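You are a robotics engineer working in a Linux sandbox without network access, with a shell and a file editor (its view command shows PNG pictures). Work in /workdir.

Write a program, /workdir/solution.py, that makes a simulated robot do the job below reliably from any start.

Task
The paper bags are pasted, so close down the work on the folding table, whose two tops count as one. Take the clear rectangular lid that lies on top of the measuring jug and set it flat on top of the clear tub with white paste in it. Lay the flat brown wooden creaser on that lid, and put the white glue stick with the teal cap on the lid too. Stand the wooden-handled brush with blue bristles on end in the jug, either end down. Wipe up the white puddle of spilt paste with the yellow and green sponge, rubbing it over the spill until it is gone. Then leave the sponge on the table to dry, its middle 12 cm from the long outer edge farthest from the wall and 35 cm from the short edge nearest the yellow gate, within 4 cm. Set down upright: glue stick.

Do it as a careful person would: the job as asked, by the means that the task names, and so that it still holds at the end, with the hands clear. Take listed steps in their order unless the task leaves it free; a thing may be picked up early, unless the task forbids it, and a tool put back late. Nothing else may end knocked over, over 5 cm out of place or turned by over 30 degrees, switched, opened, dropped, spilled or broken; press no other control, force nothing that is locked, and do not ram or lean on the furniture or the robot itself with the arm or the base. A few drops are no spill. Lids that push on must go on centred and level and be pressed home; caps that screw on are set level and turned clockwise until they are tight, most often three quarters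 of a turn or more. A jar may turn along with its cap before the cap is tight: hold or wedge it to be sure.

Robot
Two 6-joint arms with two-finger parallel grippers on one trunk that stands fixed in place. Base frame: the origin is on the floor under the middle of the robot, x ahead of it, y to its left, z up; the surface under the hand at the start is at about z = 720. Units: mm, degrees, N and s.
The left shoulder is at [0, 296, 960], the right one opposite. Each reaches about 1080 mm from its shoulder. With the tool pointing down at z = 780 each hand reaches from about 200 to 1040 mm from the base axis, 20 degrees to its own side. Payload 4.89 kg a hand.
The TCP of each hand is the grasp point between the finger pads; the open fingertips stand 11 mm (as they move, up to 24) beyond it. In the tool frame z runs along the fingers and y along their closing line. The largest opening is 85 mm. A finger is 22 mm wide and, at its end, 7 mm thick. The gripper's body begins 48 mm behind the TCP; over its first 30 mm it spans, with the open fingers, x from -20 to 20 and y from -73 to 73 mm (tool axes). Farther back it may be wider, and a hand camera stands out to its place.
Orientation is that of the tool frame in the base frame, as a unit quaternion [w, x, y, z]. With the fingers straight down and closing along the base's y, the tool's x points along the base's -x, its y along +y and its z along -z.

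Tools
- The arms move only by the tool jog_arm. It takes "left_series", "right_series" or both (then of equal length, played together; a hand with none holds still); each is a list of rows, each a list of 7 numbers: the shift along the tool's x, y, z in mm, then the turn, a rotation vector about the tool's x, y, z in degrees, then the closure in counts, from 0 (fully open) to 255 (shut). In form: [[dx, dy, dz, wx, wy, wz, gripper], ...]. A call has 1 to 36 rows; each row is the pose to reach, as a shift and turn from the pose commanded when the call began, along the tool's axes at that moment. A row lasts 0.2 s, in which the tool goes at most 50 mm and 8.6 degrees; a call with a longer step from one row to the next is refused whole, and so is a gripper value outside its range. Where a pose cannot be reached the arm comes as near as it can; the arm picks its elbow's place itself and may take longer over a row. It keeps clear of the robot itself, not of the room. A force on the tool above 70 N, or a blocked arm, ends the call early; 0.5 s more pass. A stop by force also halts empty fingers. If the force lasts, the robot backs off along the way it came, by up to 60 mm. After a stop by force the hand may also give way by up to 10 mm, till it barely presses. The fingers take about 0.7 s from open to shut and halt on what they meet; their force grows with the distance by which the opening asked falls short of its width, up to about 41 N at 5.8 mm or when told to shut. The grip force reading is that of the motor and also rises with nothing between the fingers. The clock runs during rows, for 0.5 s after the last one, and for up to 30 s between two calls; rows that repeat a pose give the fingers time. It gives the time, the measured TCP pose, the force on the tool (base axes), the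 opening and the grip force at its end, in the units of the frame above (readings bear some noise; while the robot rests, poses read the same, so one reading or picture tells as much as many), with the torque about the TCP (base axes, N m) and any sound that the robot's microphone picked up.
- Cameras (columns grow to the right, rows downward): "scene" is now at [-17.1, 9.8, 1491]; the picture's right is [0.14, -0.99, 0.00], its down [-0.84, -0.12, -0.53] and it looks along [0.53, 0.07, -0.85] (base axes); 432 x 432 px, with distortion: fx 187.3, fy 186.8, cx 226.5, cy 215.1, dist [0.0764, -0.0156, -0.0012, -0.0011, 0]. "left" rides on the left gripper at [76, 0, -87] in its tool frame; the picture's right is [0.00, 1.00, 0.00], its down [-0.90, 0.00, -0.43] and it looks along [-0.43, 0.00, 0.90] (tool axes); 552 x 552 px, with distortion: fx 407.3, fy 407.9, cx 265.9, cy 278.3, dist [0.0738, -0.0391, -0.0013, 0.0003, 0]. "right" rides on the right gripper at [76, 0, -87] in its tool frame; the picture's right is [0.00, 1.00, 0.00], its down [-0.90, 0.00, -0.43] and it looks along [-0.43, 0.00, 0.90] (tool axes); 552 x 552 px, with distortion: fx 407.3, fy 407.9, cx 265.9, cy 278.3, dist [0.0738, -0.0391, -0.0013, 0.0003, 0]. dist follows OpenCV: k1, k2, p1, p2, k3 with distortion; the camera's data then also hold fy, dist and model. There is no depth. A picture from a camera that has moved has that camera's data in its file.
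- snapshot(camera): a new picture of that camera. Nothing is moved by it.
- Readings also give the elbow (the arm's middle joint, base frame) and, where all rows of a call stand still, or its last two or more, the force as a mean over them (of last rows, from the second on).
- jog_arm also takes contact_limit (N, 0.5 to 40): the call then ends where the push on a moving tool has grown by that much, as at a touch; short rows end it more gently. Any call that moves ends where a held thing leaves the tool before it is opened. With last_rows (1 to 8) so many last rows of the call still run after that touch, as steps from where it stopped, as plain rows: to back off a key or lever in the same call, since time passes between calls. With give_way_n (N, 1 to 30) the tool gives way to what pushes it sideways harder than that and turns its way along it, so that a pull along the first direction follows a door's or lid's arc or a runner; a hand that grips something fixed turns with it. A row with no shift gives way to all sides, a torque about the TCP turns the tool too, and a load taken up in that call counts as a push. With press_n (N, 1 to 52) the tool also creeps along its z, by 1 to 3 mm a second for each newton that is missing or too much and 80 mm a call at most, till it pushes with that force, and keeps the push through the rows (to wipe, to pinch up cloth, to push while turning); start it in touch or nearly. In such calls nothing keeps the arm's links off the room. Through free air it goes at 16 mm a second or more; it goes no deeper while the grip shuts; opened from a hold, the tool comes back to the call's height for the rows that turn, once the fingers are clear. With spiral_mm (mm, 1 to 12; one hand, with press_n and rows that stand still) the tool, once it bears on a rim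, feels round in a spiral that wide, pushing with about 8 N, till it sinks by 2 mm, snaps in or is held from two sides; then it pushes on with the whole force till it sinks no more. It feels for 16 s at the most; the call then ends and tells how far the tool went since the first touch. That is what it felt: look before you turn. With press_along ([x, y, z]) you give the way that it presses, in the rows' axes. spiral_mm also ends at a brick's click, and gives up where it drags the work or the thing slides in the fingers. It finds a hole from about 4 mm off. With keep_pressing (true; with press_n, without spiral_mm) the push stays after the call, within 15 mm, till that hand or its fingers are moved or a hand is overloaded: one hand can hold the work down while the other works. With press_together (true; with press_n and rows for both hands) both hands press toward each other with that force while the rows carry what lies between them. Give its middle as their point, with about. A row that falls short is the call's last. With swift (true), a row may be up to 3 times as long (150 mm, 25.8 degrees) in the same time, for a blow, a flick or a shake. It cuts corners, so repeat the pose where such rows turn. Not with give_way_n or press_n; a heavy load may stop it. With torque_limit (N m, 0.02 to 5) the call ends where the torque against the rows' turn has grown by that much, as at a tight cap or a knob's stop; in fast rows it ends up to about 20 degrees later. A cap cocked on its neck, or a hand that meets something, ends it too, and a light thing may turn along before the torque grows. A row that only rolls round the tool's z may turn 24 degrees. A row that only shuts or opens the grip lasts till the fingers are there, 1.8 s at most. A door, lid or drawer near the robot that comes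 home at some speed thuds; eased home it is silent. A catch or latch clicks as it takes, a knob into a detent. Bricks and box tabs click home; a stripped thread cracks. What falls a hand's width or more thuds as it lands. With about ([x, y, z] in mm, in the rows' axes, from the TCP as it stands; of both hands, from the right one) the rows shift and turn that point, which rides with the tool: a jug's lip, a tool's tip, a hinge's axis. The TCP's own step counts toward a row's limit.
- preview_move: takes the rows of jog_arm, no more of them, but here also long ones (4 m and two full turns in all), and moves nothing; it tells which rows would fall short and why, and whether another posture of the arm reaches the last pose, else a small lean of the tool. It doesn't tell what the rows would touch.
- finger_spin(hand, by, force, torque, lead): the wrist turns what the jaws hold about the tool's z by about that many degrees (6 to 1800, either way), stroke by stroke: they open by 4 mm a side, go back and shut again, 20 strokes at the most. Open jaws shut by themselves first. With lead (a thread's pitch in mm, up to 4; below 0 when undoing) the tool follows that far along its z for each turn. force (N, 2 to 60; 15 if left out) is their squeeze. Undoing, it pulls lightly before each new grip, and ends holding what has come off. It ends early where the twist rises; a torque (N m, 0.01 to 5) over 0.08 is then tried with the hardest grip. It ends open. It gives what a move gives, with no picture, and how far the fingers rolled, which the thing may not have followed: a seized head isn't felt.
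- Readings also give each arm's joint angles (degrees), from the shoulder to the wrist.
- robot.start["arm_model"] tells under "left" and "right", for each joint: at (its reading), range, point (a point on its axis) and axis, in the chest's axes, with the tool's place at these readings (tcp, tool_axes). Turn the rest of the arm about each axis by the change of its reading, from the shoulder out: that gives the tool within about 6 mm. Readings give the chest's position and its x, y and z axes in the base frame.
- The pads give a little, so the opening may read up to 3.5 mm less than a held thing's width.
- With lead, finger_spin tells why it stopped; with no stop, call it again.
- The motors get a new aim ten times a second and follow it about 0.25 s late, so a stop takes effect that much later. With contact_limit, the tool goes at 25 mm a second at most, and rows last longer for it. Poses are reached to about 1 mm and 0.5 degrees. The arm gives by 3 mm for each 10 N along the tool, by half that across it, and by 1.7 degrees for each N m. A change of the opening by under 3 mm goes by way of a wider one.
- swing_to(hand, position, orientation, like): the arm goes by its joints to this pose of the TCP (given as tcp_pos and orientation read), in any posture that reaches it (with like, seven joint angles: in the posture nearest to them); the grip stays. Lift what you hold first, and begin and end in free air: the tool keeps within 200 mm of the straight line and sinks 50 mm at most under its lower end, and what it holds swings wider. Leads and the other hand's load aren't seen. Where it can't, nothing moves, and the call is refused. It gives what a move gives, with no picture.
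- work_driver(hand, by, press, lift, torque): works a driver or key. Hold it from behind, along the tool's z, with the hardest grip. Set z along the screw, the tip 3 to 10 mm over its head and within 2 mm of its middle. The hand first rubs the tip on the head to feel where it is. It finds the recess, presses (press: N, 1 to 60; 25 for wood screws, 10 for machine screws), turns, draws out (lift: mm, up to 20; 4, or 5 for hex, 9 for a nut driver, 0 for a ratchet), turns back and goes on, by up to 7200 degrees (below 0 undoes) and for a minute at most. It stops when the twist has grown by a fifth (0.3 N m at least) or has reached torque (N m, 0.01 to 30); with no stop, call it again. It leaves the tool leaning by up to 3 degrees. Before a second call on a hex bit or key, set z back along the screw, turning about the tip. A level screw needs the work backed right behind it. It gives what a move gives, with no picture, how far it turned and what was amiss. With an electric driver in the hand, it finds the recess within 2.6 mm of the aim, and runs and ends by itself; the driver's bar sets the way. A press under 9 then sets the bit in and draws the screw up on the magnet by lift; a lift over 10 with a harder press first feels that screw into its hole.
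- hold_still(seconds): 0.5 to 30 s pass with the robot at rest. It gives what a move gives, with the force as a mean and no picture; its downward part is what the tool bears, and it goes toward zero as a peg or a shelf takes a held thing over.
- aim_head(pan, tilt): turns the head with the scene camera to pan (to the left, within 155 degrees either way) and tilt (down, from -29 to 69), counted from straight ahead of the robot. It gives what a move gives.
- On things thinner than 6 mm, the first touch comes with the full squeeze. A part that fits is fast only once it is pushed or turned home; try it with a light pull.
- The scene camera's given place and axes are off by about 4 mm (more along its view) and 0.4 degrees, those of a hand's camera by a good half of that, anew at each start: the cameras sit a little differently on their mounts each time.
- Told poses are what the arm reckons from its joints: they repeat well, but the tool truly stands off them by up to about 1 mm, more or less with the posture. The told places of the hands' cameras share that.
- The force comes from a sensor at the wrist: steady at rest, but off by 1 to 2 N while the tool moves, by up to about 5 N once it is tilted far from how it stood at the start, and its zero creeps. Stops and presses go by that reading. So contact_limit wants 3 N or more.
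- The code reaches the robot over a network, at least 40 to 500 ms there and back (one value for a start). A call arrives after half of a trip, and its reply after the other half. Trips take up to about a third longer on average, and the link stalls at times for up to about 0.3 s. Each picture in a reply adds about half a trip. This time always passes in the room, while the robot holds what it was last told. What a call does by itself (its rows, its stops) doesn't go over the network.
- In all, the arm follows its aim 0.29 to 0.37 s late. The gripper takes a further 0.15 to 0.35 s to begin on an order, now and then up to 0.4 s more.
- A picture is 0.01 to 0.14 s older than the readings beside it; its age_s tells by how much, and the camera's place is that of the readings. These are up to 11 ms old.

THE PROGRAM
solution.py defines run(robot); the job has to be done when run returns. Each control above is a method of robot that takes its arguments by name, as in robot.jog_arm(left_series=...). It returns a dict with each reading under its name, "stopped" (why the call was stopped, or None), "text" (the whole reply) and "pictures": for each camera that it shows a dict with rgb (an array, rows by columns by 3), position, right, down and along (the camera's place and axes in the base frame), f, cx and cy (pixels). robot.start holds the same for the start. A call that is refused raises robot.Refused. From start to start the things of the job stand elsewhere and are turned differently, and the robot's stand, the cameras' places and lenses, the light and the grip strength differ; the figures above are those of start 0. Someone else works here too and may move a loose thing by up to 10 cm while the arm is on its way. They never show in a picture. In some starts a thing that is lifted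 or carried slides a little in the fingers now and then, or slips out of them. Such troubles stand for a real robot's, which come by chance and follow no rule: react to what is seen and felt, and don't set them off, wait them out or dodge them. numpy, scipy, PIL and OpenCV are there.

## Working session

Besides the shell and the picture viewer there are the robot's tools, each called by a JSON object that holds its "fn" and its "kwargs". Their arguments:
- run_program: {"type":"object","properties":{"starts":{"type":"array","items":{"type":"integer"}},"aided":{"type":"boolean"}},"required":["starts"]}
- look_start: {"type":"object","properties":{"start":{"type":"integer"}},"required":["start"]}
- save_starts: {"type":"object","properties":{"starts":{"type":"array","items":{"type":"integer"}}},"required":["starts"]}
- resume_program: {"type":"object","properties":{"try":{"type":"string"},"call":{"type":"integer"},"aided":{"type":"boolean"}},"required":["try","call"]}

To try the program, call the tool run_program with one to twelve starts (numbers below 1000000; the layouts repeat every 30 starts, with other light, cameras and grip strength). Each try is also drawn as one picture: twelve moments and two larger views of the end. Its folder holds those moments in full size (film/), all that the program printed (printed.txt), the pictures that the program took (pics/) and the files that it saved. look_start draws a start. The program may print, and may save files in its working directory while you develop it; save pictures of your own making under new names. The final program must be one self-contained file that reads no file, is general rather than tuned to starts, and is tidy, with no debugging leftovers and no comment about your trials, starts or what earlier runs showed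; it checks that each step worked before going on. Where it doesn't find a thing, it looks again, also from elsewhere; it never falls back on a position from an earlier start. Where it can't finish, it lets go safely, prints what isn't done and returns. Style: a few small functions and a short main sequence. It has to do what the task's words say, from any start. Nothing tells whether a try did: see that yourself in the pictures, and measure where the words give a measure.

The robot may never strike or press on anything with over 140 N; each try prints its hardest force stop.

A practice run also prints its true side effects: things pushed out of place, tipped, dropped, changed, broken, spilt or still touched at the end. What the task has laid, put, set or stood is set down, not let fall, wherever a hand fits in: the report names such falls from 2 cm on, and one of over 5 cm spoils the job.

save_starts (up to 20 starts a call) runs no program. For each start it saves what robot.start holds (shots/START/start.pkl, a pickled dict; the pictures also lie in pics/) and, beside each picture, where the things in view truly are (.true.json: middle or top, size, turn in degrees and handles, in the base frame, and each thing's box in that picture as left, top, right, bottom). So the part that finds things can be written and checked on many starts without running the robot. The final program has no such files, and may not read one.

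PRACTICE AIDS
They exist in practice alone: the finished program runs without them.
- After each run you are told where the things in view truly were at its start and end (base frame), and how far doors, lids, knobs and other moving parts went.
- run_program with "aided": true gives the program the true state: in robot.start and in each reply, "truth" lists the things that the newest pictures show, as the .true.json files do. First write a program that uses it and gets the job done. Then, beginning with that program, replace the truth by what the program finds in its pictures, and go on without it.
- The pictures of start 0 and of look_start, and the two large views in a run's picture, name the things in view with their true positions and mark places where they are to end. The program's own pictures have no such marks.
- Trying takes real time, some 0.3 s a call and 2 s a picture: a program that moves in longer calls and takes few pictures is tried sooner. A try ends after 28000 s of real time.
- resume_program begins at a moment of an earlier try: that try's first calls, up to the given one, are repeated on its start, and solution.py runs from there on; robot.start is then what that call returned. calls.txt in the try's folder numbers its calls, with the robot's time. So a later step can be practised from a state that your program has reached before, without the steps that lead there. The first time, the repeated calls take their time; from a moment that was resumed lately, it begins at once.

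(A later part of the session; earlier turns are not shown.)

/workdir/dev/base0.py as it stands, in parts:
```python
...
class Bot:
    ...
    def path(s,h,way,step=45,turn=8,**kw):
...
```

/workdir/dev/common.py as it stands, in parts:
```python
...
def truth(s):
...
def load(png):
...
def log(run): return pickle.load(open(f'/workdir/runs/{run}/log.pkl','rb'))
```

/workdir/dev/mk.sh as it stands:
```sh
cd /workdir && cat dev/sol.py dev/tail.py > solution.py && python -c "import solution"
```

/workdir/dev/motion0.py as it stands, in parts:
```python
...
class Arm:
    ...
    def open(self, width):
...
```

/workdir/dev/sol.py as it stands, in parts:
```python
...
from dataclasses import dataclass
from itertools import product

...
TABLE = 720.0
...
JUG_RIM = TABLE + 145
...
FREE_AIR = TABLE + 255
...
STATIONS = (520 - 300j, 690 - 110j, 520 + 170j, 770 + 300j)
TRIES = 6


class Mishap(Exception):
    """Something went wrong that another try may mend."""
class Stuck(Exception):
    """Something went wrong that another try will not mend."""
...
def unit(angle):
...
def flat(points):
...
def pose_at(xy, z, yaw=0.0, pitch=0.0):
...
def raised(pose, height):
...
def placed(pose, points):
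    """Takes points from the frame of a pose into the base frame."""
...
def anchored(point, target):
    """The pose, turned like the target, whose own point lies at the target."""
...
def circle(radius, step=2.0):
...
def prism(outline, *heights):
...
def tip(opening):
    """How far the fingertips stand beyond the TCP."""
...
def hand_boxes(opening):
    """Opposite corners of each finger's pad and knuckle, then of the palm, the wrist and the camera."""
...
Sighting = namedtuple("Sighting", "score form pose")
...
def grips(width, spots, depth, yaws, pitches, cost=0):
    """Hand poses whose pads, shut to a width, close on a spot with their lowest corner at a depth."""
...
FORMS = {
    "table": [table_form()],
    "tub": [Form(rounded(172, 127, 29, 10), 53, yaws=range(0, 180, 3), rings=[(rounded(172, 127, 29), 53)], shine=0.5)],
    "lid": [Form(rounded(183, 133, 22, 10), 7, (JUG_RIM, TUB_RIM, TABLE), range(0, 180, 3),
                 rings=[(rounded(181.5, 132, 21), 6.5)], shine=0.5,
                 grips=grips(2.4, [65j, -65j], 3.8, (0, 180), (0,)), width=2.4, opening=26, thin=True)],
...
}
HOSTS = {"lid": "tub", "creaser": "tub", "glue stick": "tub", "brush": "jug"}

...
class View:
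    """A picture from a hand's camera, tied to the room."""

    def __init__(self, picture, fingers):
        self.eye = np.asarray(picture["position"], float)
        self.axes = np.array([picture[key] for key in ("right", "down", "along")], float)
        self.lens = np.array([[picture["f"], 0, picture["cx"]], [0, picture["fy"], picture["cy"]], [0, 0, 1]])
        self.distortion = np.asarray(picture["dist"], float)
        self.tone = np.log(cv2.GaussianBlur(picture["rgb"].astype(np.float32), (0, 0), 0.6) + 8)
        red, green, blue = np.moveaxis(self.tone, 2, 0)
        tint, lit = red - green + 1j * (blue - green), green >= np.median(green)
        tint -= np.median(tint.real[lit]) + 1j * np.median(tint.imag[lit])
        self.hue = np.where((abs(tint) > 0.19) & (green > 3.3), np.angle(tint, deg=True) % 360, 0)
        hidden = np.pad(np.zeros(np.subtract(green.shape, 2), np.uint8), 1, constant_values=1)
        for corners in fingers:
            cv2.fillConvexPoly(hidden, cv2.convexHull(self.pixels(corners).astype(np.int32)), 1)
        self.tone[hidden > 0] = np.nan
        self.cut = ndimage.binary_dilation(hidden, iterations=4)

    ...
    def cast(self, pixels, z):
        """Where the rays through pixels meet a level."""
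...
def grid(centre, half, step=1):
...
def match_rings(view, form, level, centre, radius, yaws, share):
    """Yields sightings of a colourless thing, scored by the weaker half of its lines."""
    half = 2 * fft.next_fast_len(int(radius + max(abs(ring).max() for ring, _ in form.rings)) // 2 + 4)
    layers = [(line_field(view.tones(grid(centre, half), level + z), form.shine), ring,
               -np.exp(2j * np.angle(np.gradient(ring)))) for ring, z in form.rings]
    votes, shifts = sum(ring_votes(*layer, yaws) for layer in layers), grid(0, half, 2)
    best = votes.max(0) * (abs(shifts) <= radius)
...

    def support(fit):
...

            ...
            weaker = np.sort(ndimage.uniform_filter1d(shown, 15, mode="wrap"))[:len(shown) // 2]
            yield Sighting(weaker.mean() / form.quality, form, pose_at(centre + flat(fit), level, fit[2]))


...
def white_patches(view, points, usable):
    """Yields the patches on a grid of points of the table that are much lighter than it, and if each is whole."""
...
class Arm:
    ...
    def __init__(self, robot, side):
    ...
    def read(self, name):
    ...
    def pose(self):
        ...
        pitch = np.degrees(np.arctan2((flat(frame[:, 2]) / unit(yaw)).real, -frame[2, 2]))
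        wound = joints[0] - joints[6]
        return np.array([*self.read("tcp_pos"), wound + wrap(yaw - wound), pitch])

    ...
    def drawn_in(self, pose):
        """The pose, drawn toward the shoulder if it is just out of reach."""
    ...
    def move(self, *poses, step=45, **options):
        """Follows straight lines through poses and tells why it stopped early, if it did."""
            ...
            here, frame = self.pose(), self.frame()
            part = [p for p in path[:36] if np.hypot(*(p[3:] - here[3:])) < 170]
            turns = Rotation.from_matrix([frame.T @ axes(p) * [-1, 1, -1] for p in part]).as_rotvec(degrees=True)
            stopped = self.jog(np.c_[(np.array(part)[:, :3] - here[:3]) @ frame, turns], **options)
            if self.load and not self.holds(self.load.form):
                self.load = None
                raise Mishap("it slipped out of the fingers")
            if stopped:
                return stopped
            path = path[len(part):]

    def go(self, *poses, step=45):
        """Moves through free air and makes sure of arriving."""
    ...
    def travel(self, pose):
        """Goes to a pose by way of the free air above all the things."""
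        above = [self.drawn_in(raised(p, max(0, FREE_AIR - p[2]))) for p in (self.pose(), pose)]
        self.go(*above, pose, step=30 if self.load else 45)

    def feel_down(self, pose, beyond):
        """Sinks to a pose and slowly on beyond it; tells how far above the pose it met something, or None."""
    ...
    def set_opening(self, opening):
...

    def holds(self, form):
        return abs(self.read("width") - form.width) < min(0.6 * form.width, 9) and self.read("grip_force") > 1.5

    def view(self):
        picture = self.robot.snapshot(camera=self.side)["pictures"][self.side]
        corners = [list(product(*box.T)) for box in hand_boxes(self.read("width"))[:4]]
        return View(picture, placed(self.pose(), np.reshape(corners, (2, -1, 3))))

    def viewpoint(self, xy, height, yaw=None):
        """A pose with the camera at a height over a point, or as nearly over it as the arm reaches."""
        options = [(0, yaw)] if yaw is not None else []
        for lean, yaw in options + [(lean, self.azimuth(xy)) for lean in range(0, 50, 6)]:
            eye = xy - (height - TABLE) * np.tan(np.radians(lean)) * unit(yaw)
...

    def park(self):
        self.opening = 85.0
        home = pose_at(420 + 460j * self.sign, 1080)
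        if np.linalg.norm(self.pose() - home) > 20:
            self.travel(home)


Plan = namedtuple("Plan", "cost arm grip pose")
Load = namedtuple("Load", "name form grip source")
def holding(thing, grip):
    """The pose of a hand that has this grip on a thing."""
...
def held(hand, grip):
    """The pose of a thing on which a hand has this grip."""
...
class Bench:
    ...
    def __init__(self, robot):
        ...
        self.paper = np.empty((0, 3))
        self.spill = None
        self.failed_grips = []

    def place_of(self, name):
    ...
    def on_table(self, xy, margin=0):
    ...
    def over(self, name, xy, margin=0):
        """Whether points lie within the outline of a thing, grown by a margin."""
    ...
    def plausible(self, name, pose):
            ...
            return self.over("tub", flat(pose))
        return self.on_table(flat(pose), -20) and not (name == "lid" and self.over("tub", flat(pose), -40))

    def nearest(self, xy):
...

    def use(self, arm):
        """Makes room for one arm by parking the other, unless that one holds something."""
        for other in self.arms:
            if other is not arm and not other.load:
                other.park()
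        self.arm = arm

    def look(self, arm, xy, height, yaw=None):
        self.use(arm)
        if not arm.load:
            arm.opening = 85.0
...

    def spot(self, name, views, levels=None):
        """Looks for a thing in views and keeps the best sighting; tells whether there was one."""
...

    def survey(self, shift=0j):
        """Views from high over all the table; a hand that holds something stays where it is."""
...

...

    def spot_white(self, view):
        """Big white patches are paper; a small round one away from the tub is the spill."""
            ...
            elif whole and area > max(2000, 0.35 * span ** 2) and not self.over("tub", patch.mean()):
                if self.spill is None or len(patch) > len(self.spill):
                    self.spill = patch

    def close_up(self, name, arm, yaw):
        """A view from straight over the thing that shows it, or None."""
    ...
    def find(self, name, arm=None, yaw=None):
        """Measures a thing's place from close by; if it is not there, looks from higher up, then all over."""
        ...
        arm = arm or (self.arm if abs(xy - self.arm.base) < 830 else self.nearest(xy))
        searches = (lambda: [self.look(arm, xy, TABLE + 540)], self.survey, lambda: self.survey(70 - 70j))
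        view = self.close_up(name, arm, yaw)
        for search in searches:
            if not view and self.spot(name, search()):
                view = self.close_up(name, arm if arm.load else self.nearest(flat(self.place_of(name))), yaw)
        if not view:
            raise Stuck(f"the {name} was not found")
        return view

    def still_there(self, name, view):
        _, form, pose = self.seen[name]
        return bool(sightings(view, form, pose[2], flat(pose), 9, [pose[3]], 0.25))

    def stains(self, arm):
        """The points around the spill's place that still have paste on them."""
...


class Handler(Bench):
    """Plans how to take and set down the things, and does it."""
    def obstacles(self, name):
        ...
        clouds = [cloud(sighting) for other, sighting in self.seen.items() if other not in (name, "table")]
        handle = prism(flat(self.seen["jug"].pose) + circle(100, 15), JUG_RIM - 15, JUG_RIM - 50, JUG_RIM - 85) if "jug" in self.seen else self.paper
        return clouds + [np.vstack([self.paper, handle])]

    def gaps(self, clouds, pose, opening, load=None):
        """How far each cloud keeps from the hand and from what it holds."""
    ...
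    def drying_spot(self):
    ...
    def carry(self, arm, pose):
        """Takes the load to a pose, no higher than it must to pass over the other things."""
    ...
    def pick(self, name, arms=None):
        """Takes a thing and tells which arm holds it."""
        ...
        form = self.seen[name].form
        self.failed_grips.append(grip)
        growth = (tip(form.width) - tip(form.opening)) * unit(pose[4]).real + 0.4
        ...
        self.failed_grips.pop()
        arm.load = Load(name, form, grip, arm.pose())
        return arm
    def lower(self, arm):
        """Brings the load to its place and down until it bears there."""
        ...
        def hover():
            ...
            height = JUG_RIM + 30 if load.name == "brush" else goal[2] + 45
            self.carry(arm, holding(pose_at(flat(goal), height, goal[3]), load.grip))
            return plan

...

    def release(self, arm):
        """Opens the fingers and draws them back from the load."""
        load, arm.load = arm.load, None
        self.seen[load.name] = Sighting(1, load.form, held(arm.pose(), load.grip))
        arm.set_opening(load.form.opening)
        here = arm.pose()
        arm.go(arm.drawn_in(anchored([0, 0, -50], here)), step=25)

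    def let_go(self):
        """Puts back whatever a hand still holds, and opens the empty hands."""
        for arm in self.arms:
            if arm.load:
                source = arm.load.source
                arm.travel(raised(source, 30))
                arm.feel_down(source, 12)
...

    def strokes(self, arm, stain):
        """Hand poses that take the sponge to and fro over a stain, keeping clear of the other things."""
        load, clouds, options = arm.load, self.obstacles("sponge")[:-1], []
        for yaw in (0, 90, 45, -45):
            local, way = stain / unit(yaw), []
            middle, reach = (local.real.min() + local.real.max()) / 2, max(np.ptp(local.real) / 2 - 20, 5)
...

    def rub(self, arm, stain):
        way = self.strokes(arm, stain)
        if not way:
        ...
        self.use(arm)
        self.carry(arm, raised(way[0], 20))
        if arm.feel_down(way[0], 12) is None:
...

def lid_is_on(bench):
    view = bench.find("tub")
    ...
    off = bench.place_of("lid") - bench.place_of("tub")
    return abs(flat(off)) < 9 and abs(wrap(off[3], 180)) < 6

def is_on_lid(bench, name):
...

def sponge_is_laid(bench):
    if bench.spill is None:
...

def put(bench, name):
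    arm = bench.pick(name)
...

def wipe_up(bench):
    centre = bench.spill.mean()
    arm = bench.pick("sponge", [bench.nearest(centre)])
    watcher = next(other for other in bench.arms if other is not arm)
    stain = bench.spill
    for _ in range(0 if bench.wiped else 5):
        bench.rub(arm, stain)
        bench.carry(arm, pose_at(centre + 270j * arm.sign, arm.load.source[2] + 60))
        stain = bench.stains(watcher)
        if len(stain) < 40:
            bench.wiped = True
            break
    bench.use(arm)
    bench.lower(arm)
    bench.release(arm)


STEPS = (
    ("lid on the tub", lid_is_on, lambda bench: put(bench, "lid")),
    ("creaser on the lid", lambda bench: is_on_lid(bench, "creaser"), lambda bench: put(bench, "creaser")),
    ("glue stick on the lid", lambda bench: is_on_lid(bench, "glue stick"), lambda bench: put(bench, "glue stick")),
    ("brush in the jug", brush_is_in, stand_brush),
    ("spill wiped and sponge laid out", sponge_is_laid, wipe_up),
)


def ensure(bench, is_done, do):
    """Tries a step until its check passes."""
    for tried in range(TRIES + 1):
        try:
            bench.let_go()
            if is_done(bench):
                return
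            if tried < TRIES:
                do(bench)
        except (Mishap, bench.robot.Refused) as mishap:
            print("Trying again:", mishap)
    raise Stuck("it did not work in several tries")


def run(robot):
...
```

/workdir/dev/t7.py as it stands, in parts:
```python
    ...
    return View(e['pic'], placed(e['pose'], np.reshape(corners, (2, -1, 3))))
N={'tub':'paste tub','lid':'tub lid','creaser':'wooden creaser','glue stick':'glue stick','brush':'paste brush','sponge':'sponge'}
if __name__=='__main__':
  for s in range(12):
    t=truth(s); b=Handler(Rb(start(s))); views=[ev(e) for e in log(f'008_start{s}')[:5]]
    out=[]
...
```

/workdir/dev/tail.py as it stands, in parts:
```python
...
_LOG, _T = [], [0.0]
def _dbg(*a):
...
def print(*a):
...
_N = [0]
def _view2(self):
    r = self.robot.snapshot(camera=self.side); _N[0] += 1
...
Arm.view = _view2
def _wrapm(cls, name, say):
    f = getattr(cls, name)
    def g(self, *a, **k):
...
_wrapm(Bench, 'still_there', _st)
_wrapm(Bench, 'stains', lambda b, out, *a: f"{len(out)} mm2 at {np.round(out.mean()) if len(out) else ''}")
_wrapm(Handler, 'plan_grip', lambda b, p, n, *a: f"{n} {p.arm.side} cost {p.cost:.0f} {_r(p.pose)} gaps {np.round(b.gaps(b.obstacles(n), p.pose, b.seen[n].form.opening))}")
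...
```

View /workdir/dev/a.png

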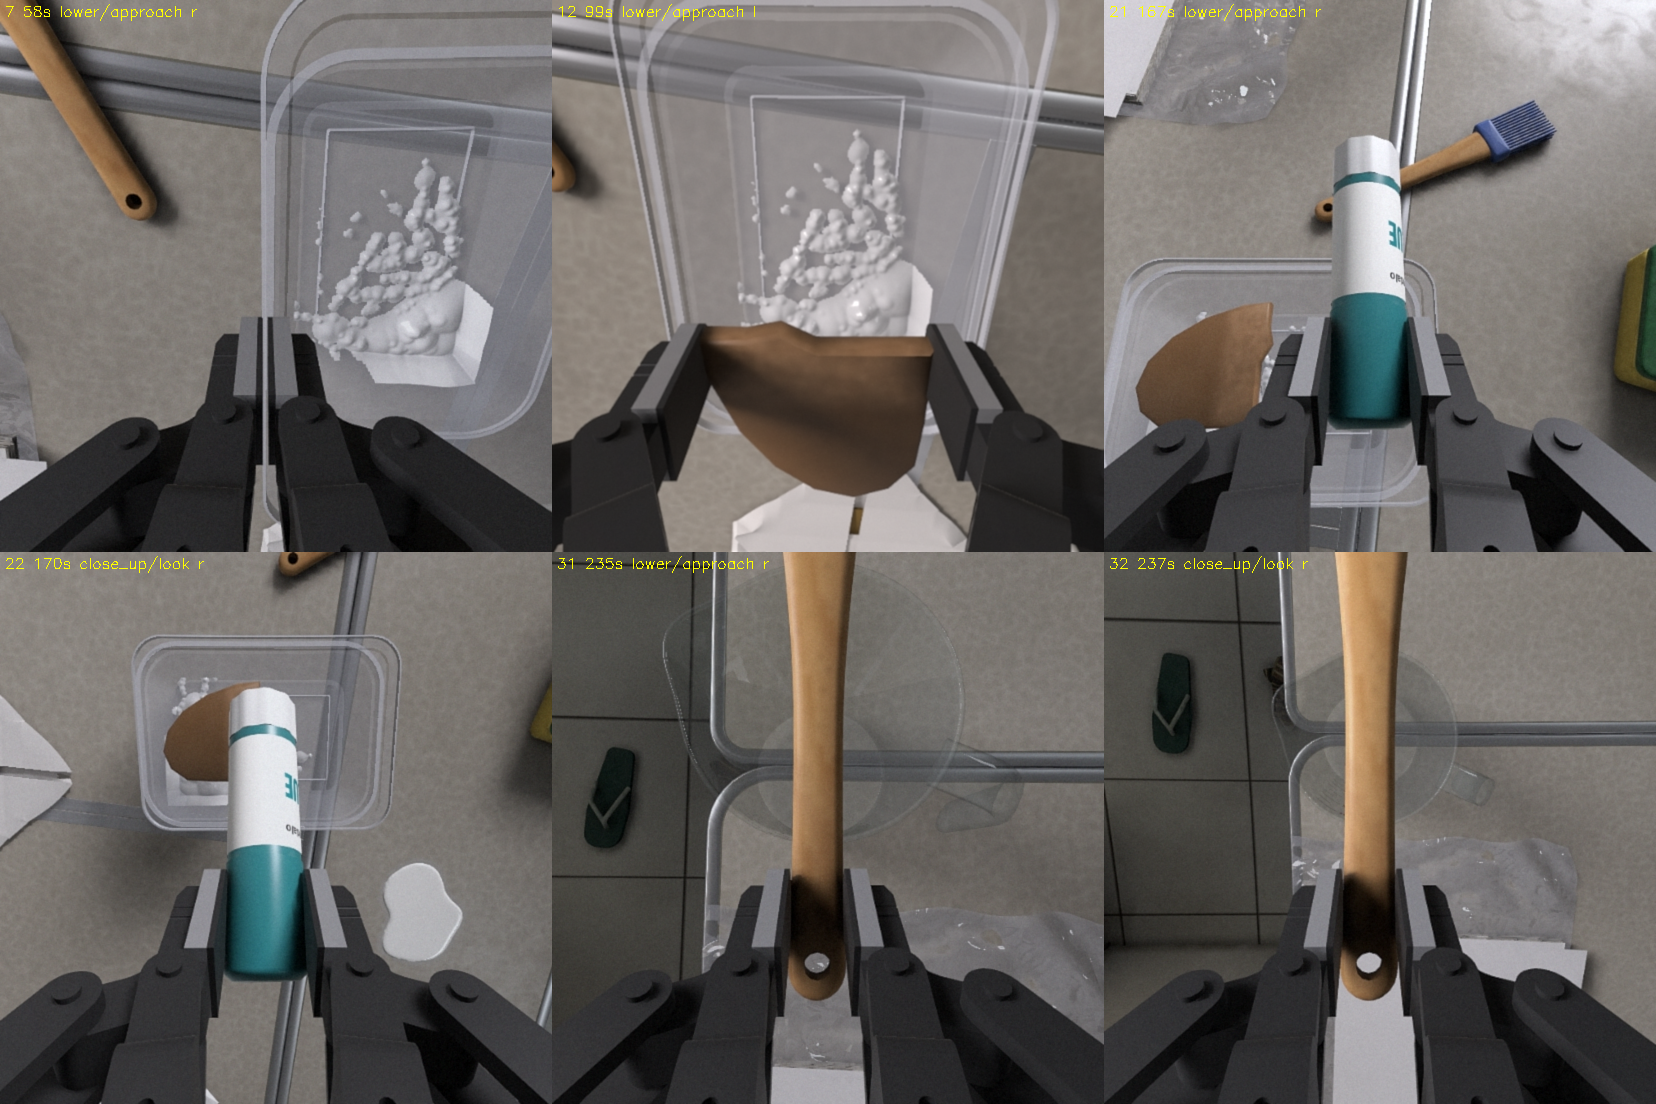

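```bash
cd /workdir && cp dev/sol.py dev/sol_v1.py && python - <<'E'
import re
s=open('dev/sol.py').read()
def rep(a,b,n=1):
    global s
    assert s.count(a)==n,(s.count(a),a)
    s=s.replace(a,b)
rep('from itertools import product','from itertools import cycle, product')
rep('wound = joints[0] - joints[6]','wound = self.sign * (joints[6] - joints[0])')
rep('def __init__(self, picture, fingers):','def __init__(self, picture, screens):')
rep('for corners in fingers:','for corners in screens:')
rep('''        corners = [list(product(*box.T)) for box in hand_boxes(self.read("width"))[:4]]
        return View(picture, placed(self.pose(), np.reshape(corners, (2, -1, 3))))
''','''        corners = [list(product(*box.T)) for box in hand_boxes(self.read("width"))[:4]]
        screens = list(placed(self.pose(), np.reshape(corners, (2, -1, 3))))
        if self.load and self.load.form.hues:
            form = self.load.form
            screens.append(placed(held(self.pose(), self.load.grip), prism(form.outline * 1.1, 0, form.height)))
        return View(picture, screens)
''')
open('dev/sol.py','w').write(s)
E
cat > dev/t9.py <<'E'
from common import *
import sol
from sol import *
np.set_printoptions(suppress=True,linewidth=200)
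def ev(e,form=None,grip=None):
    corners = [list(product(*box.T)) for box in hand_boxes(e['width'])[:4]]
    sc=list(placed(e['pose'], np.reshape(corners, (2, -1, 3))))
    if form: sc.append(placed(held(e['pose'], grip), prism(form.outline * 1.1, 0, form.height)))
    return View(e['pic'], sc)
def gr(form,pitch,k=0): return [g for g in form.grips if g.pose[4]==pitch][k]
def show(tag,v,name,pose,r=9,yaws=None):
    f=FORMS[name][0]
    fs=sorted(match_rings(v,f,pose[2],flat(pose),r,np.array([pose[3]]) if yaws is None else yaws,0.0),key=lambda s:-s.score)[:3]
    print(tag,name,[(round(float(s.score),2),round(float(abs(flat(s.pose-pose))),1)) for s in fs])
if __name__=='__main__':
    L=log('010_start0'); M=log('009_start0')
    tub=pose_at(644+65j,720,7.2); lid=pose_at(639+64j,773,7.1); jug=pose_at(589-366.5j,720)
    C,G,B=FORMS['creaser'][0],FORMS['glue stick'][1],FORMS['brush'][0]
    for tag,v in [('12',ev(L[12],C,C.grips[0])),('21',ev(L[21],G,G.grips[0])),('22',ev(L[22],G,G.grips[0])),('9/10',ev(M[10],C,C.grips[0])),('9/16',ev(M[16],FORMS['glue stick'][0],FORMS['glue stick'][0].grips[0]))]:
        for d in (0,25,25j,-50,60j):
            show(f'{tag} {d}',v,'tub',tub+pose_at(complex(d),0)); show(f'{tag} {d}',v,'lid',lid+pose_at(complex(d),0))
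    for tag,v in [(i,ev(L[i],B,B.grips[0])) for i in (31,32,33)]+[('9/25',ev(M[25])),('9/18',ev(M[18]))]:
        for d in (0,25,25j,-50,60j): show(f'{tag} {d}',v,'jug',jug+pose_at(complex(d),0))
E
cd dev && python t9.py
```

```text
12 0 tub [(1.56, 14.3), (0.86, 6.1)]
12 0 lid [(1.66, 2.6)]
12 25 tub [(0.97, 6.0)]
12 25 lid [(0.75, 5.8), (0.73, 7.9)]
12 25j tub [(0.02, 4.7), (-0.26, 8.3)]
12 25j lid [(0.03, 8.1)]
12 -50 tub [(1.46, 5.4), (1.14, 8.7)]
12 -50 lid [(1.66, 6.9)]
12 60j tub [(-0.08, 8.5), (-0.18, 2.7)]
12 60j lid [(-0.02, 8.5), (-0.2, 8.0)]
21 0 tub [(1.43, 3.8), (0.8, 5.7)]
21 0 lid [(1.53, 4.1), (0.42, 8.8)]
21 25 tub [(1.44, 16.7)]
21 25 lid [(1.21, 4.2), (1.12, 7.9)]
21 25j tub [(0.28, 5.6), (0.05, 2.0), (0.02, 11.2)]
21 25j lid [(0.27, 11.8), (0.12, 3.7)]
21 -50 tub [(0.19, 4.6), (0.07, 7.3)]
21 -50 lid [(0.13, 8.2), (0.07, 5.7)]
21 60j tub [(0.64, 14.3)]
21 60j lid [(0.36, 10.2)]
22 0 tub [(1.82, 3.4), (1.0, 4.2)]
22 0 lid [(1.7, 3.1)]
22 25 tub [(0.13, 6.1), (0.1, 5.7)]
22 25 lid [(0.49, 8.4), (0.1, 8.0)]
22 25j tub [(1.52, 22.5), (0.09, 9.4), (-0.0, 0.7)]
22 25j lid [(0.38, 13.7), (0.09, 2.7)]
22 -50 tub [(0.01, 4.5), (-0.12, 9.3)]
22 -50 lid [(0.06, 8.5), (-0.08, 4.6), (-0.1, 8.4)]
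22 60j tub [(0.08, 23.2)]
22 60j lid [(-0.06, 13.8), (-0.16, 23.4)]
9/10 0 tub [(1.78, 0.5)]
9/10 0 lid [(1.65, 6.1)]
9/10 25 tub [(0.83, 11.4)]
9/10 25 lid [(0.02, 4.2)]
9/10 25j tub [(0.74, 15.6), (0.16, 12.5), (0.05, 8.3)]
9/10 25j lid [(0.3, 13.2), (-0.04, 9.4)]
9/10 -50 tub [(-0.02, 3.6), (-0.02, 6.9)]
9/10 -50 lid [(-0.09, 6.4)]
9/10 60j tub [(0.08, 10.6), (0.04, 8.3)]
9/10 60j lid [(0.21, 10.7)]
9/16 0 tub [(1.72, 2.7), (1.55, 8.1)]
9/16 0 lid [(1.88, 4.5), (1.61, 5.2), (0.95, 8.4)]
9/16 25 tub [(1.03, 8.1), (0.97, 10.0)]
9/16 25 lid [(1.12, 8.5), (1.07, 9.1)]
9/16 25j tub [(0.29, 6.1), (0.01, 9.2), (-0.07, 10.4)]
9/16 25j lid [(0.38, 10.6), (-0.1, 9.0), (-0.16, 9.0)]
9/16 -50 tub [(0.42, 11.3), (0.26, 4.8)]
9/16 -50 lid [(0.3, 11.2), (0.17, 6.3), (0.16, 4.8)]
9/16 60j tub [(-0.06, 7.5), (-0.12, 0.9), (-0.14, 9.6)]
9/16 60j lid [(-0.03, 6.9), (-0.04, 3.8), (-0.12, 9.4)]
31 0 jug [(1.87, 1.6)]
31 25 jug [(-0.84, 8.8)]
31 25j jug [(-1.0, 8.1), (-1.15, 12.6), (-1.16, 11.5)]
31 -50 jug [(-0.6, 10.0)]
31 60j jug []
32 0 jug [(2.67, 0.5)]
32 25 jug [(-0.08, 9.3)]
32 25j jug []
32 -50 jug [(-0.22, 2.7)]
32 60j jug []
33 0 jug [(1.68, 2.9)]
33 25 jug [(0.47, 10.5)]
33 25j jug [(-0.33, 19.3), (-1.0, 8.7)]
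33 -50 jug [(1.2, 4.4)]
33 60j jug []
9/25 0 jug [(0.7, 0.5)]
9/25 25 jug [(-0.79, 8.1)]
9/25 25j jug []
9/25 -50 jug [(-0.3, 7.9)]
9/25 60j jug []
9/18 0 jug [(3.06, 0.4)]
9/18 25 jug [(0.27, 6.4)]
9/18 25j jug [(2.64, 24.9), (-0.92, 13.9)]
9/18 -50 jug [(-0.31, 4.6), (-0.59, 9.0)]
9/18 60j jug []
```

```bash
cd /workdir && python - <<'E'
s=open('dev/sol.py').read()
def rep(a,b,n=1):
    global s
    assert s.count(a)==n,(s.count(a),a)
    s=s.replace(a,b)
def between(a,b,new):
    global s
    i=s.index(a); j=s.index(b,i) if b else len(s)
    s=s[:i]+new+s[j:]
# ---- Arm
rep('''            if self.load and not self.holds(self.load.form):
                self.load = None
                raise Mishap("it slipped out of the fingers")
            if stopped:
                return stopped
''','''            if self.load and self.is_empty():
                raise Mishap(f"the {self.load.name} slipped out of the fingers")
            if stopped:
                return stopped
''')
rep('''            part = [p for p in path[:36] if np.hypot(*(p[3:] - here[3:])) < 170]
''','''            part = path[:1] + list(takewhile(lambda p: np.hypot(*(p[3:] - here[3:])) < 170, path[1:36]))
''')
rep('from itertools import cycle, product','from itertools import cycle, product, takewhile')
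rep('''        above = [self.drawn_in(raised(p, max(0, FREE_AIR - p[2]))) for p in (self.pose(), pose)]
        self.go(*above, pose, step=30 if self.load else 45)
''','''        above = [self.drawn_in(raised(p, max(0, FREE_AIR - p[2]))) for p in (self.pose(), pose)]
        if np.linalg.norm(self.pose() - pose) > 9:
            self.go(*above, pose, step=30 if self.load else 45)
''')
between('    def holds(self, form):','    def view(self):','''    def is_empty(self):
        return self.read("width") < 1.2 or self.read("grip_force") < 0.8

    def take(self, form, pose):
        """Sinks around a thing and shuts the fingers; tells whether they hold it as they should."""
        growth = (tip(form.width) - tip(form.opening)) * unit(pose[4]).real + 0.4
        met = self.feel_down(raised(pose, -growth), 5) if form.thin else self.feel_down(pose, 0)
        if form.thin and met is not None and met < 4:
            self.move(raised(self.pose(), growth))
        elif form.thin or met is not None:
            return False
        self.set_opening(form.width if form.soft else 0)
        return not self.is_empty() and abs(self.read("width") - form.width) < min(0.6 * form.width, 9)

    def back_off(self, opening):
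        self.load = None
        self.set_opening(opening)
        self.go(self.drawn_in(anchored([0, 0, -50], self.pose())), step=25)

''')
between('    def park(self):','Plan = namedtuple','''    def park(self):
        self.opening = 85.0
        self.travel(pose_at(420 + 460j * self.sign, 1080))


''')
# ---- Bench
rep('''        self.spill = None
        self.failed_grips = []
''','''        self.spill = self.stain = np.empty(0)
        self.shifts = cycle((0, 70 - 70j, -60 + 80j))
        self.failed_grips = []
''')
rep('''        return self.on_table(flat(pose), -20) and not (name == "lid" and self.over("tub", flat(pose), -40))
''','''        inside_tub = self.over("tub", flat(pose), {"lid": -40, "jug": 40}.get(name, -np.inf))
        return self.on_table(flat(pose), -20) and not inside_tub
''')
between('    def use(self, arm):','    def look(','''    def use(self, arm):
        """Makes room for one arm by parking the other."""
        self.arms[arm is self.arms[0]].park()
        self.arm = arm

''')
between('    def survey(self','    def spot_white(','''    def survey(self):
        """Views from high over all the table, from other places each time."""
        shift = next(self.shifts)
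        return [self.look(self.nearest(xy), xy + shift, TABLE + 510) for xy in STATIONS]

    def missing(self):
        return [name for name in FORMS if name not in self.seen and name != "jug"]

    def take_stock(self):
        """Looks for the table, the things on it, the piles of paper and the spill."""
        views = self.survey()
        for name in self.missing():
            if name == "table" or "table" in self.seen:
                self.spot(name, views, FORMS[name][0].levels[:1])
        for view in views if "table" in self.seen else ():
            self.spot_white(view)

''')
rep('''                if self.spill is None or len(patch) > len(self.spill):
                    self.spill = patch
''','''                self.spill = max(self.spill, patch, key=len)
''')
between('        searches = (lambda','    def still_there','''        view = self.close_up(name, arm, yaw)
        if not view and self.spot(name, [self.look(arm, xy, TABLE + 540)]):
            view = self.close_up(name, arm, yaw)
        if not view and not arm.load and self.spot(name, self.survey()):
            view = self.close_up(name, self.nearest(flat(self.place_of(name))), yaw)
        if not view:
            raise Mishap(f"the {name} was not found")
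        return view

''')
between('    def stains(self','class Handler','''    def measure_stain(self):
        """Finds the points around the spill's place that still have paste on them."""
        if not len(self.spill):
            raise Stuck("the spill was not found")
        centre = self.spill.mean()
        view, points = self.look(self.nearest(centre), centre, TABLE), grid(centre, 130)
        usable = self.on_table(points, 20) & ~self.over("tub", points, 25)
        patches = [patch for patch, _ in white_patches(view, points, usable)]
        near = [patch for patch in patches if abs(patch.mean() - self.spill).min() < 40]
        self.stain = np.concatenate([np.empty(0), *near])


''')
# ---- Handler
between('        handle = prism(','    def gaps(','''        jug = [flat(sighting.pose) for other, sighting in self.seen.items() if other == "jug"]
        handle = [prism(xy + circle(100, 15), JUG_RIM - 15, JUG_RIM - 50, JUG_RIM - 85) for xy in jug]
        return clouds + [np.vstack([self.paper, *handle])]

''')
between('        self.failed_grips.append(grip)','        arm.load = Load(','''        if not arm.take(form, pose):
            self.failed_grips.append(grip)
            arm.back_off(form.opening)
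            raise Mishap(f"the fingers missed the {name}")
''')
rep('''            self.carry(arm, holding(pose_at(flat(goal), height, goal[3]), load.grip))
''','''            self.carry(arm, arm.drawn_in(holding(pose_at(flat(goal), height, goal[3]), load.grip)))
''')
between('    def release(self, arm):','    def strokes(','''    def release(self, arm):
        self.seen[arm.load.name] = Sighting(1, arm.load.form, held(arm.pose(), arm.load.grip))
        arm.back_off(arm.load.form.opening)

    def let_go(self):
        """Puts back whatever a hand still holds; what it has lost is then looked for under it."""
        for arm in self.arms:
            if arm.load and not arm.is_empty():
                self.carry(arm, raised(arm.load.source, 30))
                arm.feel_down(arm.load.source, 12)
            if arm.load:
                self.release(arm)

''')
rep('''    def strokes(self, arm, stain):
        """Hand poses that take the sponge to and fro over a stain,''','''    def strokes(self, arm):
        """Hand poses that take the sponge to and fro over the stain,''')
rep('local, way = stain / unit(yaw), []','local, way = self.stain / unit(yaw), []')
rep('''    def rub(self, arm, stain):
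        way = self.strokes(arm, stain)''','''    def rub(self, arm):
        way = self.strokes(arm)''')
rep('''        self.use(arm)
        self.carry(arm, raised(way[0], 20))''','''        self.carry(arm, raised(way[0], 20))''')
rep('return abs(flat(off)) < 9 and','return abs(flat(off)) < 10 and')
rep('''def lid_is_on(bench):''','''def all_is_found(bench):
    return not bench.missing() and len(bench.spill) > 0


def lid_is_on(bench):''')
between('def sponge_is_laid','def put(','''def is_wiped_up(bench):
    bench.measure_stain()
    if len(bench.stain) > DROP:
        return False
    bench.find("sponge")
    return abs(flat(bench.place_of("sponge")) - bench.drying_spot()) < 15


def hands_are_clear(bench):
    for arm in bench.arms:
        arm.park()
    return True


''')
between('def wipe_up(bench)',None,'''def wipe_up(bench):
    arm = bench.pick("sponge", [bench.nearest(bench.spill.mean())])
    if len(bench.stain) > DROP:
        bench.rub(arm)
    bench.lower(arm)
    bench.release(arm)


STEPS = (
    ("finding all the things", all_is_found, Handler.take_stock),
    ("lid on the tub", lid_is_on, lambda bench: put(bench, "lid")),
    ("creaser on the lid", lambda bench: is_on_lid(bench, "creaser"), lambda bench: put(bench, "creaser")),
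    ("glue stick on the lid", lambda bench: is_on_lid(bench, "glue stick"), lambda bench: put(bench, "glue stick")),
    ("brush in the jug", brush_is_in, stand_brush),
    ("spill wiped and sponge laid out", is_wiped_up, wipe_up),
)


def ensure(bench, title, is_done, do):
    """Tries a step until its check passes, and tells whether it did."""
    try:
        for tried in range(TRIES + 1):
            try:
                bench.let_go()
                if is_done(bench):
                    return True
                if tried < TRIES:
                    do(bench)
            except (Mishap, bench.robot.Refused) as mishap:
                print("Trying again:", mishap)
        raise Stuck("it did not work in several tries")
    except Stuck as reason:
        print(f"Not done: {title} ({reason})")
        return False


def run(robot):
    bench = Handler(robot)
    done = [step for step in STEPS if ensure(bench, *step)]
    for step in STEPS[2:5]:
        if step in done:
            ensure(bench, *step)
    ensure(bench, "hands clear", hands_are_clear, hands_are_clear)
''')
rep('TRIES = 6\n','DROP = 40\nTRIES = 6\n')
rep('HOSTS = {"lid": "tub", "creaser": "tub", "glue stick": "tub", "brush": "jug"}','HOSTS = {"lid": "tub", "creaser": "lid", "glue stick": "lid", "brush": "jug"}')
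open('dev/sol.py','w').write(s)

t=open('dev/tail.py').read()
i=t.index('def _view2'); j=t.index('def _wrapm')
t=t[:i]+'''_View = View.__init__
def _view2(self, pic, screens):
    _View(self, pic, screens); _N[0] += 1
    who = [f.name for f in _tb.extract_stack()[:-2] if f.name not in ('<lambda>', '<listcomp>')][-3:]
    arm = _tb.sys._getframe(1).f_locals['self']
    _LOG.append(dict(tag=f'{_T[0]:.0f}s ' + '/'.join(who[-2:]), side=arm.side, pose=arm.pose(), width=arm.read('width'), pic=pic, screens=screens))
    _dbg(f'  PIC {len(_LOG) - 1} #{_N[0]}', '/'.join(who))
View.__init__ = _view2
'''+t[j:]
t=t.replace('''_wrapm(Bench, 'stains', lambda b, out, *a: f"{len(out)} mm2 at {np.round(out.mean()) if len(out) else ''}")''','''_wrapm(Bench, 'measure_stain', lambda b, out, *a: f"{len(b.stain)} mm2 at {np.round(b.stain.mean()) if len(b.stain) else ''}")''')
open('dev/tail.py','w').write(t)
E
cat dev/t8.py; sh dev/mk.sh
```

```text
from t7 import *
import sys,time
b0=Handler(Rb(start(0))); views=[ev(e) for e in log('008_start0')[:5]]
b0.spot('table',views[1:2]); b0.spot('tub',views[3:4])
for v in views: b0.spot_white(v)
tb0=np.array(truth(0)['folding table']['top'])
def bench(s,rng=None):
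    t=truth(s); b=Handler(Rb(start(s))); tb=np.array(t['folding table']['top'])
    b.seen['table']=Sighting(1,FORMS['table'][0],pose_at(flat(tb)-302-450j,720))
    b.paper=b0.paper+tb-tb0; b.spill=b0.spill+flat(tb-tb0)
    for n,m in N.items():
        c=flat(np.array(t[m]['centre'])); y=t[m].get('yaw',0)
        if n=='creaser': c+=(3.3+1.4j)*unit(y); y+=35.5
        if n=='brush': y+=180
        if n=='sponge':
            k=flat(np.array(t[m]['corners'])); y=np.angle(max(k[1]-k[0],k[2]-k[1],key=abs),deg=True)
        b.seen[n]=Sighting(1,FORMS[n][0],pose_at(c,865 if n=='lid' else 720,y))
    b.seen['jug']=Sighting(1,FORMS['jug'][0],pose_at(flat(b.seen['lid'].pose),720))
    return b
def sim(b,names=('lid','creaser','glue stick','brush','sponge'),verbose=True):
    out=[]
    for n in names:
        try: p=b.plan_grip(n,b.arms if n!='sponge' else b.arms[:1])
        except Stuck as e: out.append(f'{n} STUCK'); continue
        f=b.seen[n].form; ld=Load(n,f,p.grip,p.pose); cl=b.obstacles(n); r=b.plan_release(p.arm,ld,cl)
        g=b.gaps(cl,p.pose,f.opening); g2=b.gaps(cl,r.pose,f.opening); b.arm=p.arm
        x=''
        if n=='sponge': x=f' strokes {len(b.strokes.__func__(b,type("A",(),dict(load=ld,slack=p.arm.slack)),b.spill))}'
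        out.append(f"{n[:3]} {p.arm.side[0]} c{p.cost:.0f} y{p.pose[3]:.0f}>{r.pose[3]:.0f} p{p.pose[4]:.0f} g{min(99,g[:-1].min()):.0f}/{min(99,g[-1]):.0f}>{min(99,g2[:-1].min()):.0f} s{min(99,p.arm.slack(p.pose)):.0f}>{min(99,p.arm.slack(r.pose)):.0f}"+x)
        b.seen[n]=Sighting(1,f,held(r.pose,p.grip))
        if n=='brush': b.seen[n]=Sighting(1,Form(circle(70,10),210),pose_at(flat(b.seen['jug'].pose),720))
    return out
if __name__=='__main__':
  for s in range(30):
    t0=time.time(); print(s,' | '.join(o.ljust(44) for o in sim(bench(s))),f'{time.time()-t0:.1f}s')
```

```bash
cd /workdir/dev && cat > t10.py <<'E'
from t9 import *
import sol, re, types, pickle
src=open('sol.py').read()
src=src.replace("yield Sighting(weaker.mean() / form.quality, form,","yield Sighting(np.sort(ndimage.uniform_filter1d(shown, 15, mode='wrap')), form,")
m=types.ModuleType('m'); exec(src,m.__dict__)
N={'tub':'paste tub','lid':'tub lid','jug':'tub lid'}
R=[]
def scan(tag,v,name,level,c):
    f=m.FORMS[name][0]; depth=v.eye[2]-level-f.height; centre=v.cast([v.lens[0,2],250],level+f.height)[0]
    for s in m.match_rings(v,f,level,centre,depth*.62,np.array(f.yaws,float),0.85):
        R.append((name,tag,c is not None and abs(flat(s.pose)-c)<10,s.score,np.round(s.pose[:2])))
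for s in range(12):
    t=truth(s)
    for i,e in enumerate(log(f'008_start{s}')):
        v=ev(e)
        for n,lv in (('tub',720),('lid',865),('jug',720)): scan(f'8/{s}/{i}',v,n,lv,flat(np.array(t[N[n]]['centre'])))
for run in ('009_start0','010_start0'):
    for i,e in enumerate(log(run)):
        if e['pose'][2]<950 or e['width']<80: continue
        v=ev(e); on=i>=(5 if run[2]=='9' else 8)
        scan(f'{run[1:3]}/{i}',v,'jug',720,589.5-366.5j); scan(f'{run[1:3]}/{i}',v,'tub',720,644+65j)
        scan(f'{run[1:3]}/{i}',v,'lid',773,640+64j if on else None)
pickle.dump(R,open('R.pkl','wb'))
E
time python t10.py; cat > t11.py <<'E'
import pickle,numpy as np
R=pickle.load(open('R.pkl','rb'))
V={'half':lambda a:a[:len(a)//2].mean(),'trim':lambda a:a[len(a)//8:len(a)//2].mean(),'trim2':lambda a:a[len(a)//6:len(a)*2//3].mean(),'clip':lambda a:np.maximum(a[:len(a)//2],0).mean(),'p25':lambda a:a[len(a)//4]}
for n in ('tub','lid','jug'):
    for k,f in V.items():
        T={}
        for r in R:
            if r[0]==n and r[2]: T[r[1]]=max(T.get(r[1],-9),round(float(f(r[3])),2))
        F=sorted([(round(float(f(r[3])),2),r[1]) for r in R if r[0]==n and not r[2]])[::-1]
        print(n,k,'TRUE',len(T),sorted((v,t) for t,v in T.items())[:6],'med',np.median(list(T.values())),'\n      FALSE',F[:7], T.get('09/25'))
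E
python t11.py
```

```text
tub half TRUE 53 [(0.73, '10/34'), (0.74, '10/43'), (0.74, '10/46'), (0.74, '10/49'), (0.74, '10/8'), (0.74, '10/9')] med 0.91 
      FALSE [(0.55, '8/5/5'), (0.53, '8/3/5'), (0.53, '8/10/5'), (0.44, '10/15'), (0.44, '10/14'), (0.43, '8/10/5'), (0.43, '10/18')] None
tub trim TRUE 53 [(0.78, '10/43'), (0.79, '10/46'), (0.79, '10/8'), (0.8, '10/49'), (0.8, '10/9'), (0.81, '10/23')] med 0.94 
      FALSE [(0.64, '8/5/5'), (0.63, '8/10/5'), (0.62, '8/3/5'), (0.55, '8/10/5'), (0.53, '10/15'), (0.52, '10/18'), (0.52, '10/14')] None
tub trim2 TRUE 53 [(0.84, '10/43'), (0.85, '10/40'), (0.85, '10/46'), (0.85, '10/8'), (0.85, '10/9'), (0.86, '10/23')] med 0.94 
      FALSE [(0.75, '8/10/5'), (0.74, '8/5/5'), (0.72, '8/3/5'), (0.69, '8/10/5'), (0.67, '8/2/5'), (0.66, '10/15'), (0.65, '10/18')] None
tub clip TRUE 53 [(0.73, '10/34'), (0.74, '10/43'), (0.74, '10/46'), (0.74, '10/49'), (0.74, '10/8'), (0.74, '10/9')] med 0.91 
      FALSE [(0.55, '8/5/5'), (0.53, '8/3/5'), (0.53, '8/10/5'), (0.44, '10/15'), (0.44, '10/14'), (0.43, '8/10/5'), (0.43, '10/18')] None
tub p25 TRUE 53 [(0.75, '10/43'), (0.75, '10/46'), (0.77, '10/49'), (0.78, '10/8'), (0.79, '10/34'), (0.79, '10/40')] med 0.93 
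      FALSE [(0.62, '8/5/5'), (0.59, '8/10/5'), (0.56, '8/3/5'), (0.49, '10/15'), (0.46, '10/18'), (0.45, '10/14'), (0.41, '8/10/5')] None
lid half TRUE 36 [(0.46, '8/4/5'), (0.62, '10/34'), (0.66, '8/7/5'), (0.7, '10/37'), (0.72, '10/15'), (0.72, '10/40')] med 0.78 
      FALSE [(0.65, '8/4/1'), (0.63, '8/7/1'), (0.62, '8/7/1'), (0.6, '8/1/1'), (0.59, '8/8/1'), (0.57, '8/8/1'), (0.56, '8/2/1')] None
lid trim TRUE 36 [(0.51, '8/4/5'), (0.72, '10/34'), (0.72, '8/7/5'), (0.74, '10/37'), (0.75, '10/40'), (0.75, '10/46')] med 0.84 
      FALSE [(0.74, '8/7/1'), (0.73, '8/4/1'), (0.72, '8/2/1'), (0.71, '8/8/1'), (0.7, '8/7/1'), (0.69, '8/1/1'), (0.68, '8/6/1')] None
lid trim2 TRUE 36 [(0.58, '8/4/5'), (0.76, '10/34'), (0.76, '8/7/5'), (0.78, '10/37'), (0.79, '10/46'), (0.79, '10/49')] med 0.87 
      FALSE [(0.83, '8/7/1'), (0.83, '8/2/1'), (0.82, '8/4/1'), (0.8, '8/8/1'), (0.8, '8/8/1'), (0.79, '8/6/1'), (0.79, '8/2/1')] None
lid clip TRUE 36 [(0.46, '8/4/5'), (0.62, '10/34'), (0.66, '8/7/5'), (0.7, '10/37'), (0.72, '10/15'), (0.72, '10/40')] med 0.78 
      FALSE [(0.65, '8/4/1'), (0.63, '8/7/1'), (0.62, '8/7/1'), (0.6, '8/1/1'), (0.59, '8/8/1'), (0.57, '8/8/1'), (0.56, '8/2/1')] None
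lid p25 TRUE 36 [(0.44, '8/4/5'), (0.69, '10/34'), (0.7, '10/40'), (0.71, '10/43'), (0.71, '8/7/5'), (0.72, '10/37')] med 0.825 
      FALSE [(0.67, '8/7/1'), (0.67, '8/4/1'), (0.66, '8/7/1'), (0.63, '8/8/1'), (0.62, '8/2/1'), (0.62, '8/1/1'), (0.59, '8/8/1')] None
jug half TRUE 32 [(0.09, '09/25'), (0.09, '8/3/1'), (0.11, '8/6/1'), (0.13, '8/4/1'), (0.15, '8/0/1'), (0.17, '8/9/1')] med 0.245 
      FALSE [(0.28, '8/9/4'), (0.27, '8/4/6'), (0.22, '10/43'), (0.21, '10/43'), (0.19, '8/1/6'), (0.19, '10/40'), (0.18, '8/9/4')] 0.09
jug trim TRUE 32 [(0.17, '8/3/1'), (0.19, '8/6/1'), (0.2, '8/4/1'), (0.21, '8/0/1'), (0.22, '8/2/1'), (0.23, '09/25')] med 0.35 
      FALSE [(0.36, '8/4/6'), (0.34, '8/9/4'), (0.28, '8/1/6'), (0.27, '10/43'), (0.26, '8/6/3'), (0.26, '8/0/4'), (0.26, '10/43')] 0.23
jug trim2 TRUE 32 [(0.25, '8/3/1'), (0.27, '8/4/1'), (0.27, '8/6/1'), (0.28, '8/0/1'), (0.29, '8/2/1'), (0.32, '8/10/1')] med 0.43 
      FALSE [(0.45, '8/4/6'), (0.42, '8/9/4'), (0.41, '8/1/6'), (0.37, '10/43'), (0.36, '8/6/3'), (0.36, '10/49'), (0.36, '10/34')] 0.39
jug clip TRUE 32 [(0.13, '8/3/1'), (0.15, '8/4/1'), (0.15, '8/6/1'), (0.16, '8/0/1'), (0.18, '09/25'), (0.18, '8/2/1')] med 0.27 
      FALSE [(0.28, '8/9/4'), (0.28, '8/4/6'), (0.22, '10/43'), (0.21, '8/1/6'), (0.21, '10/43'), (0.2, '8/0/4'), (0.19, '8/7/4')] 0.18
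jug p25 TRUE 32 [(0.11, '8/3/1'), (0.14, '09/25'), (0.16, '8/4/1'), (0.17, '8/6/1'), (0.18, '8/0/1'), (0.18, '8/2/1')] med 0.275 
      FALSE [(0.3, '8/9/4'), (0.3, '8/4/6'), (0.23, '8/0/4'), (0.23, '10/43'), (0.22, '10/34'), (0.21, '10/40'), (0.2, '8/6/3')] 0.14
real	1m36.244s
user	1m30.123s
sys	0m8.221s
```

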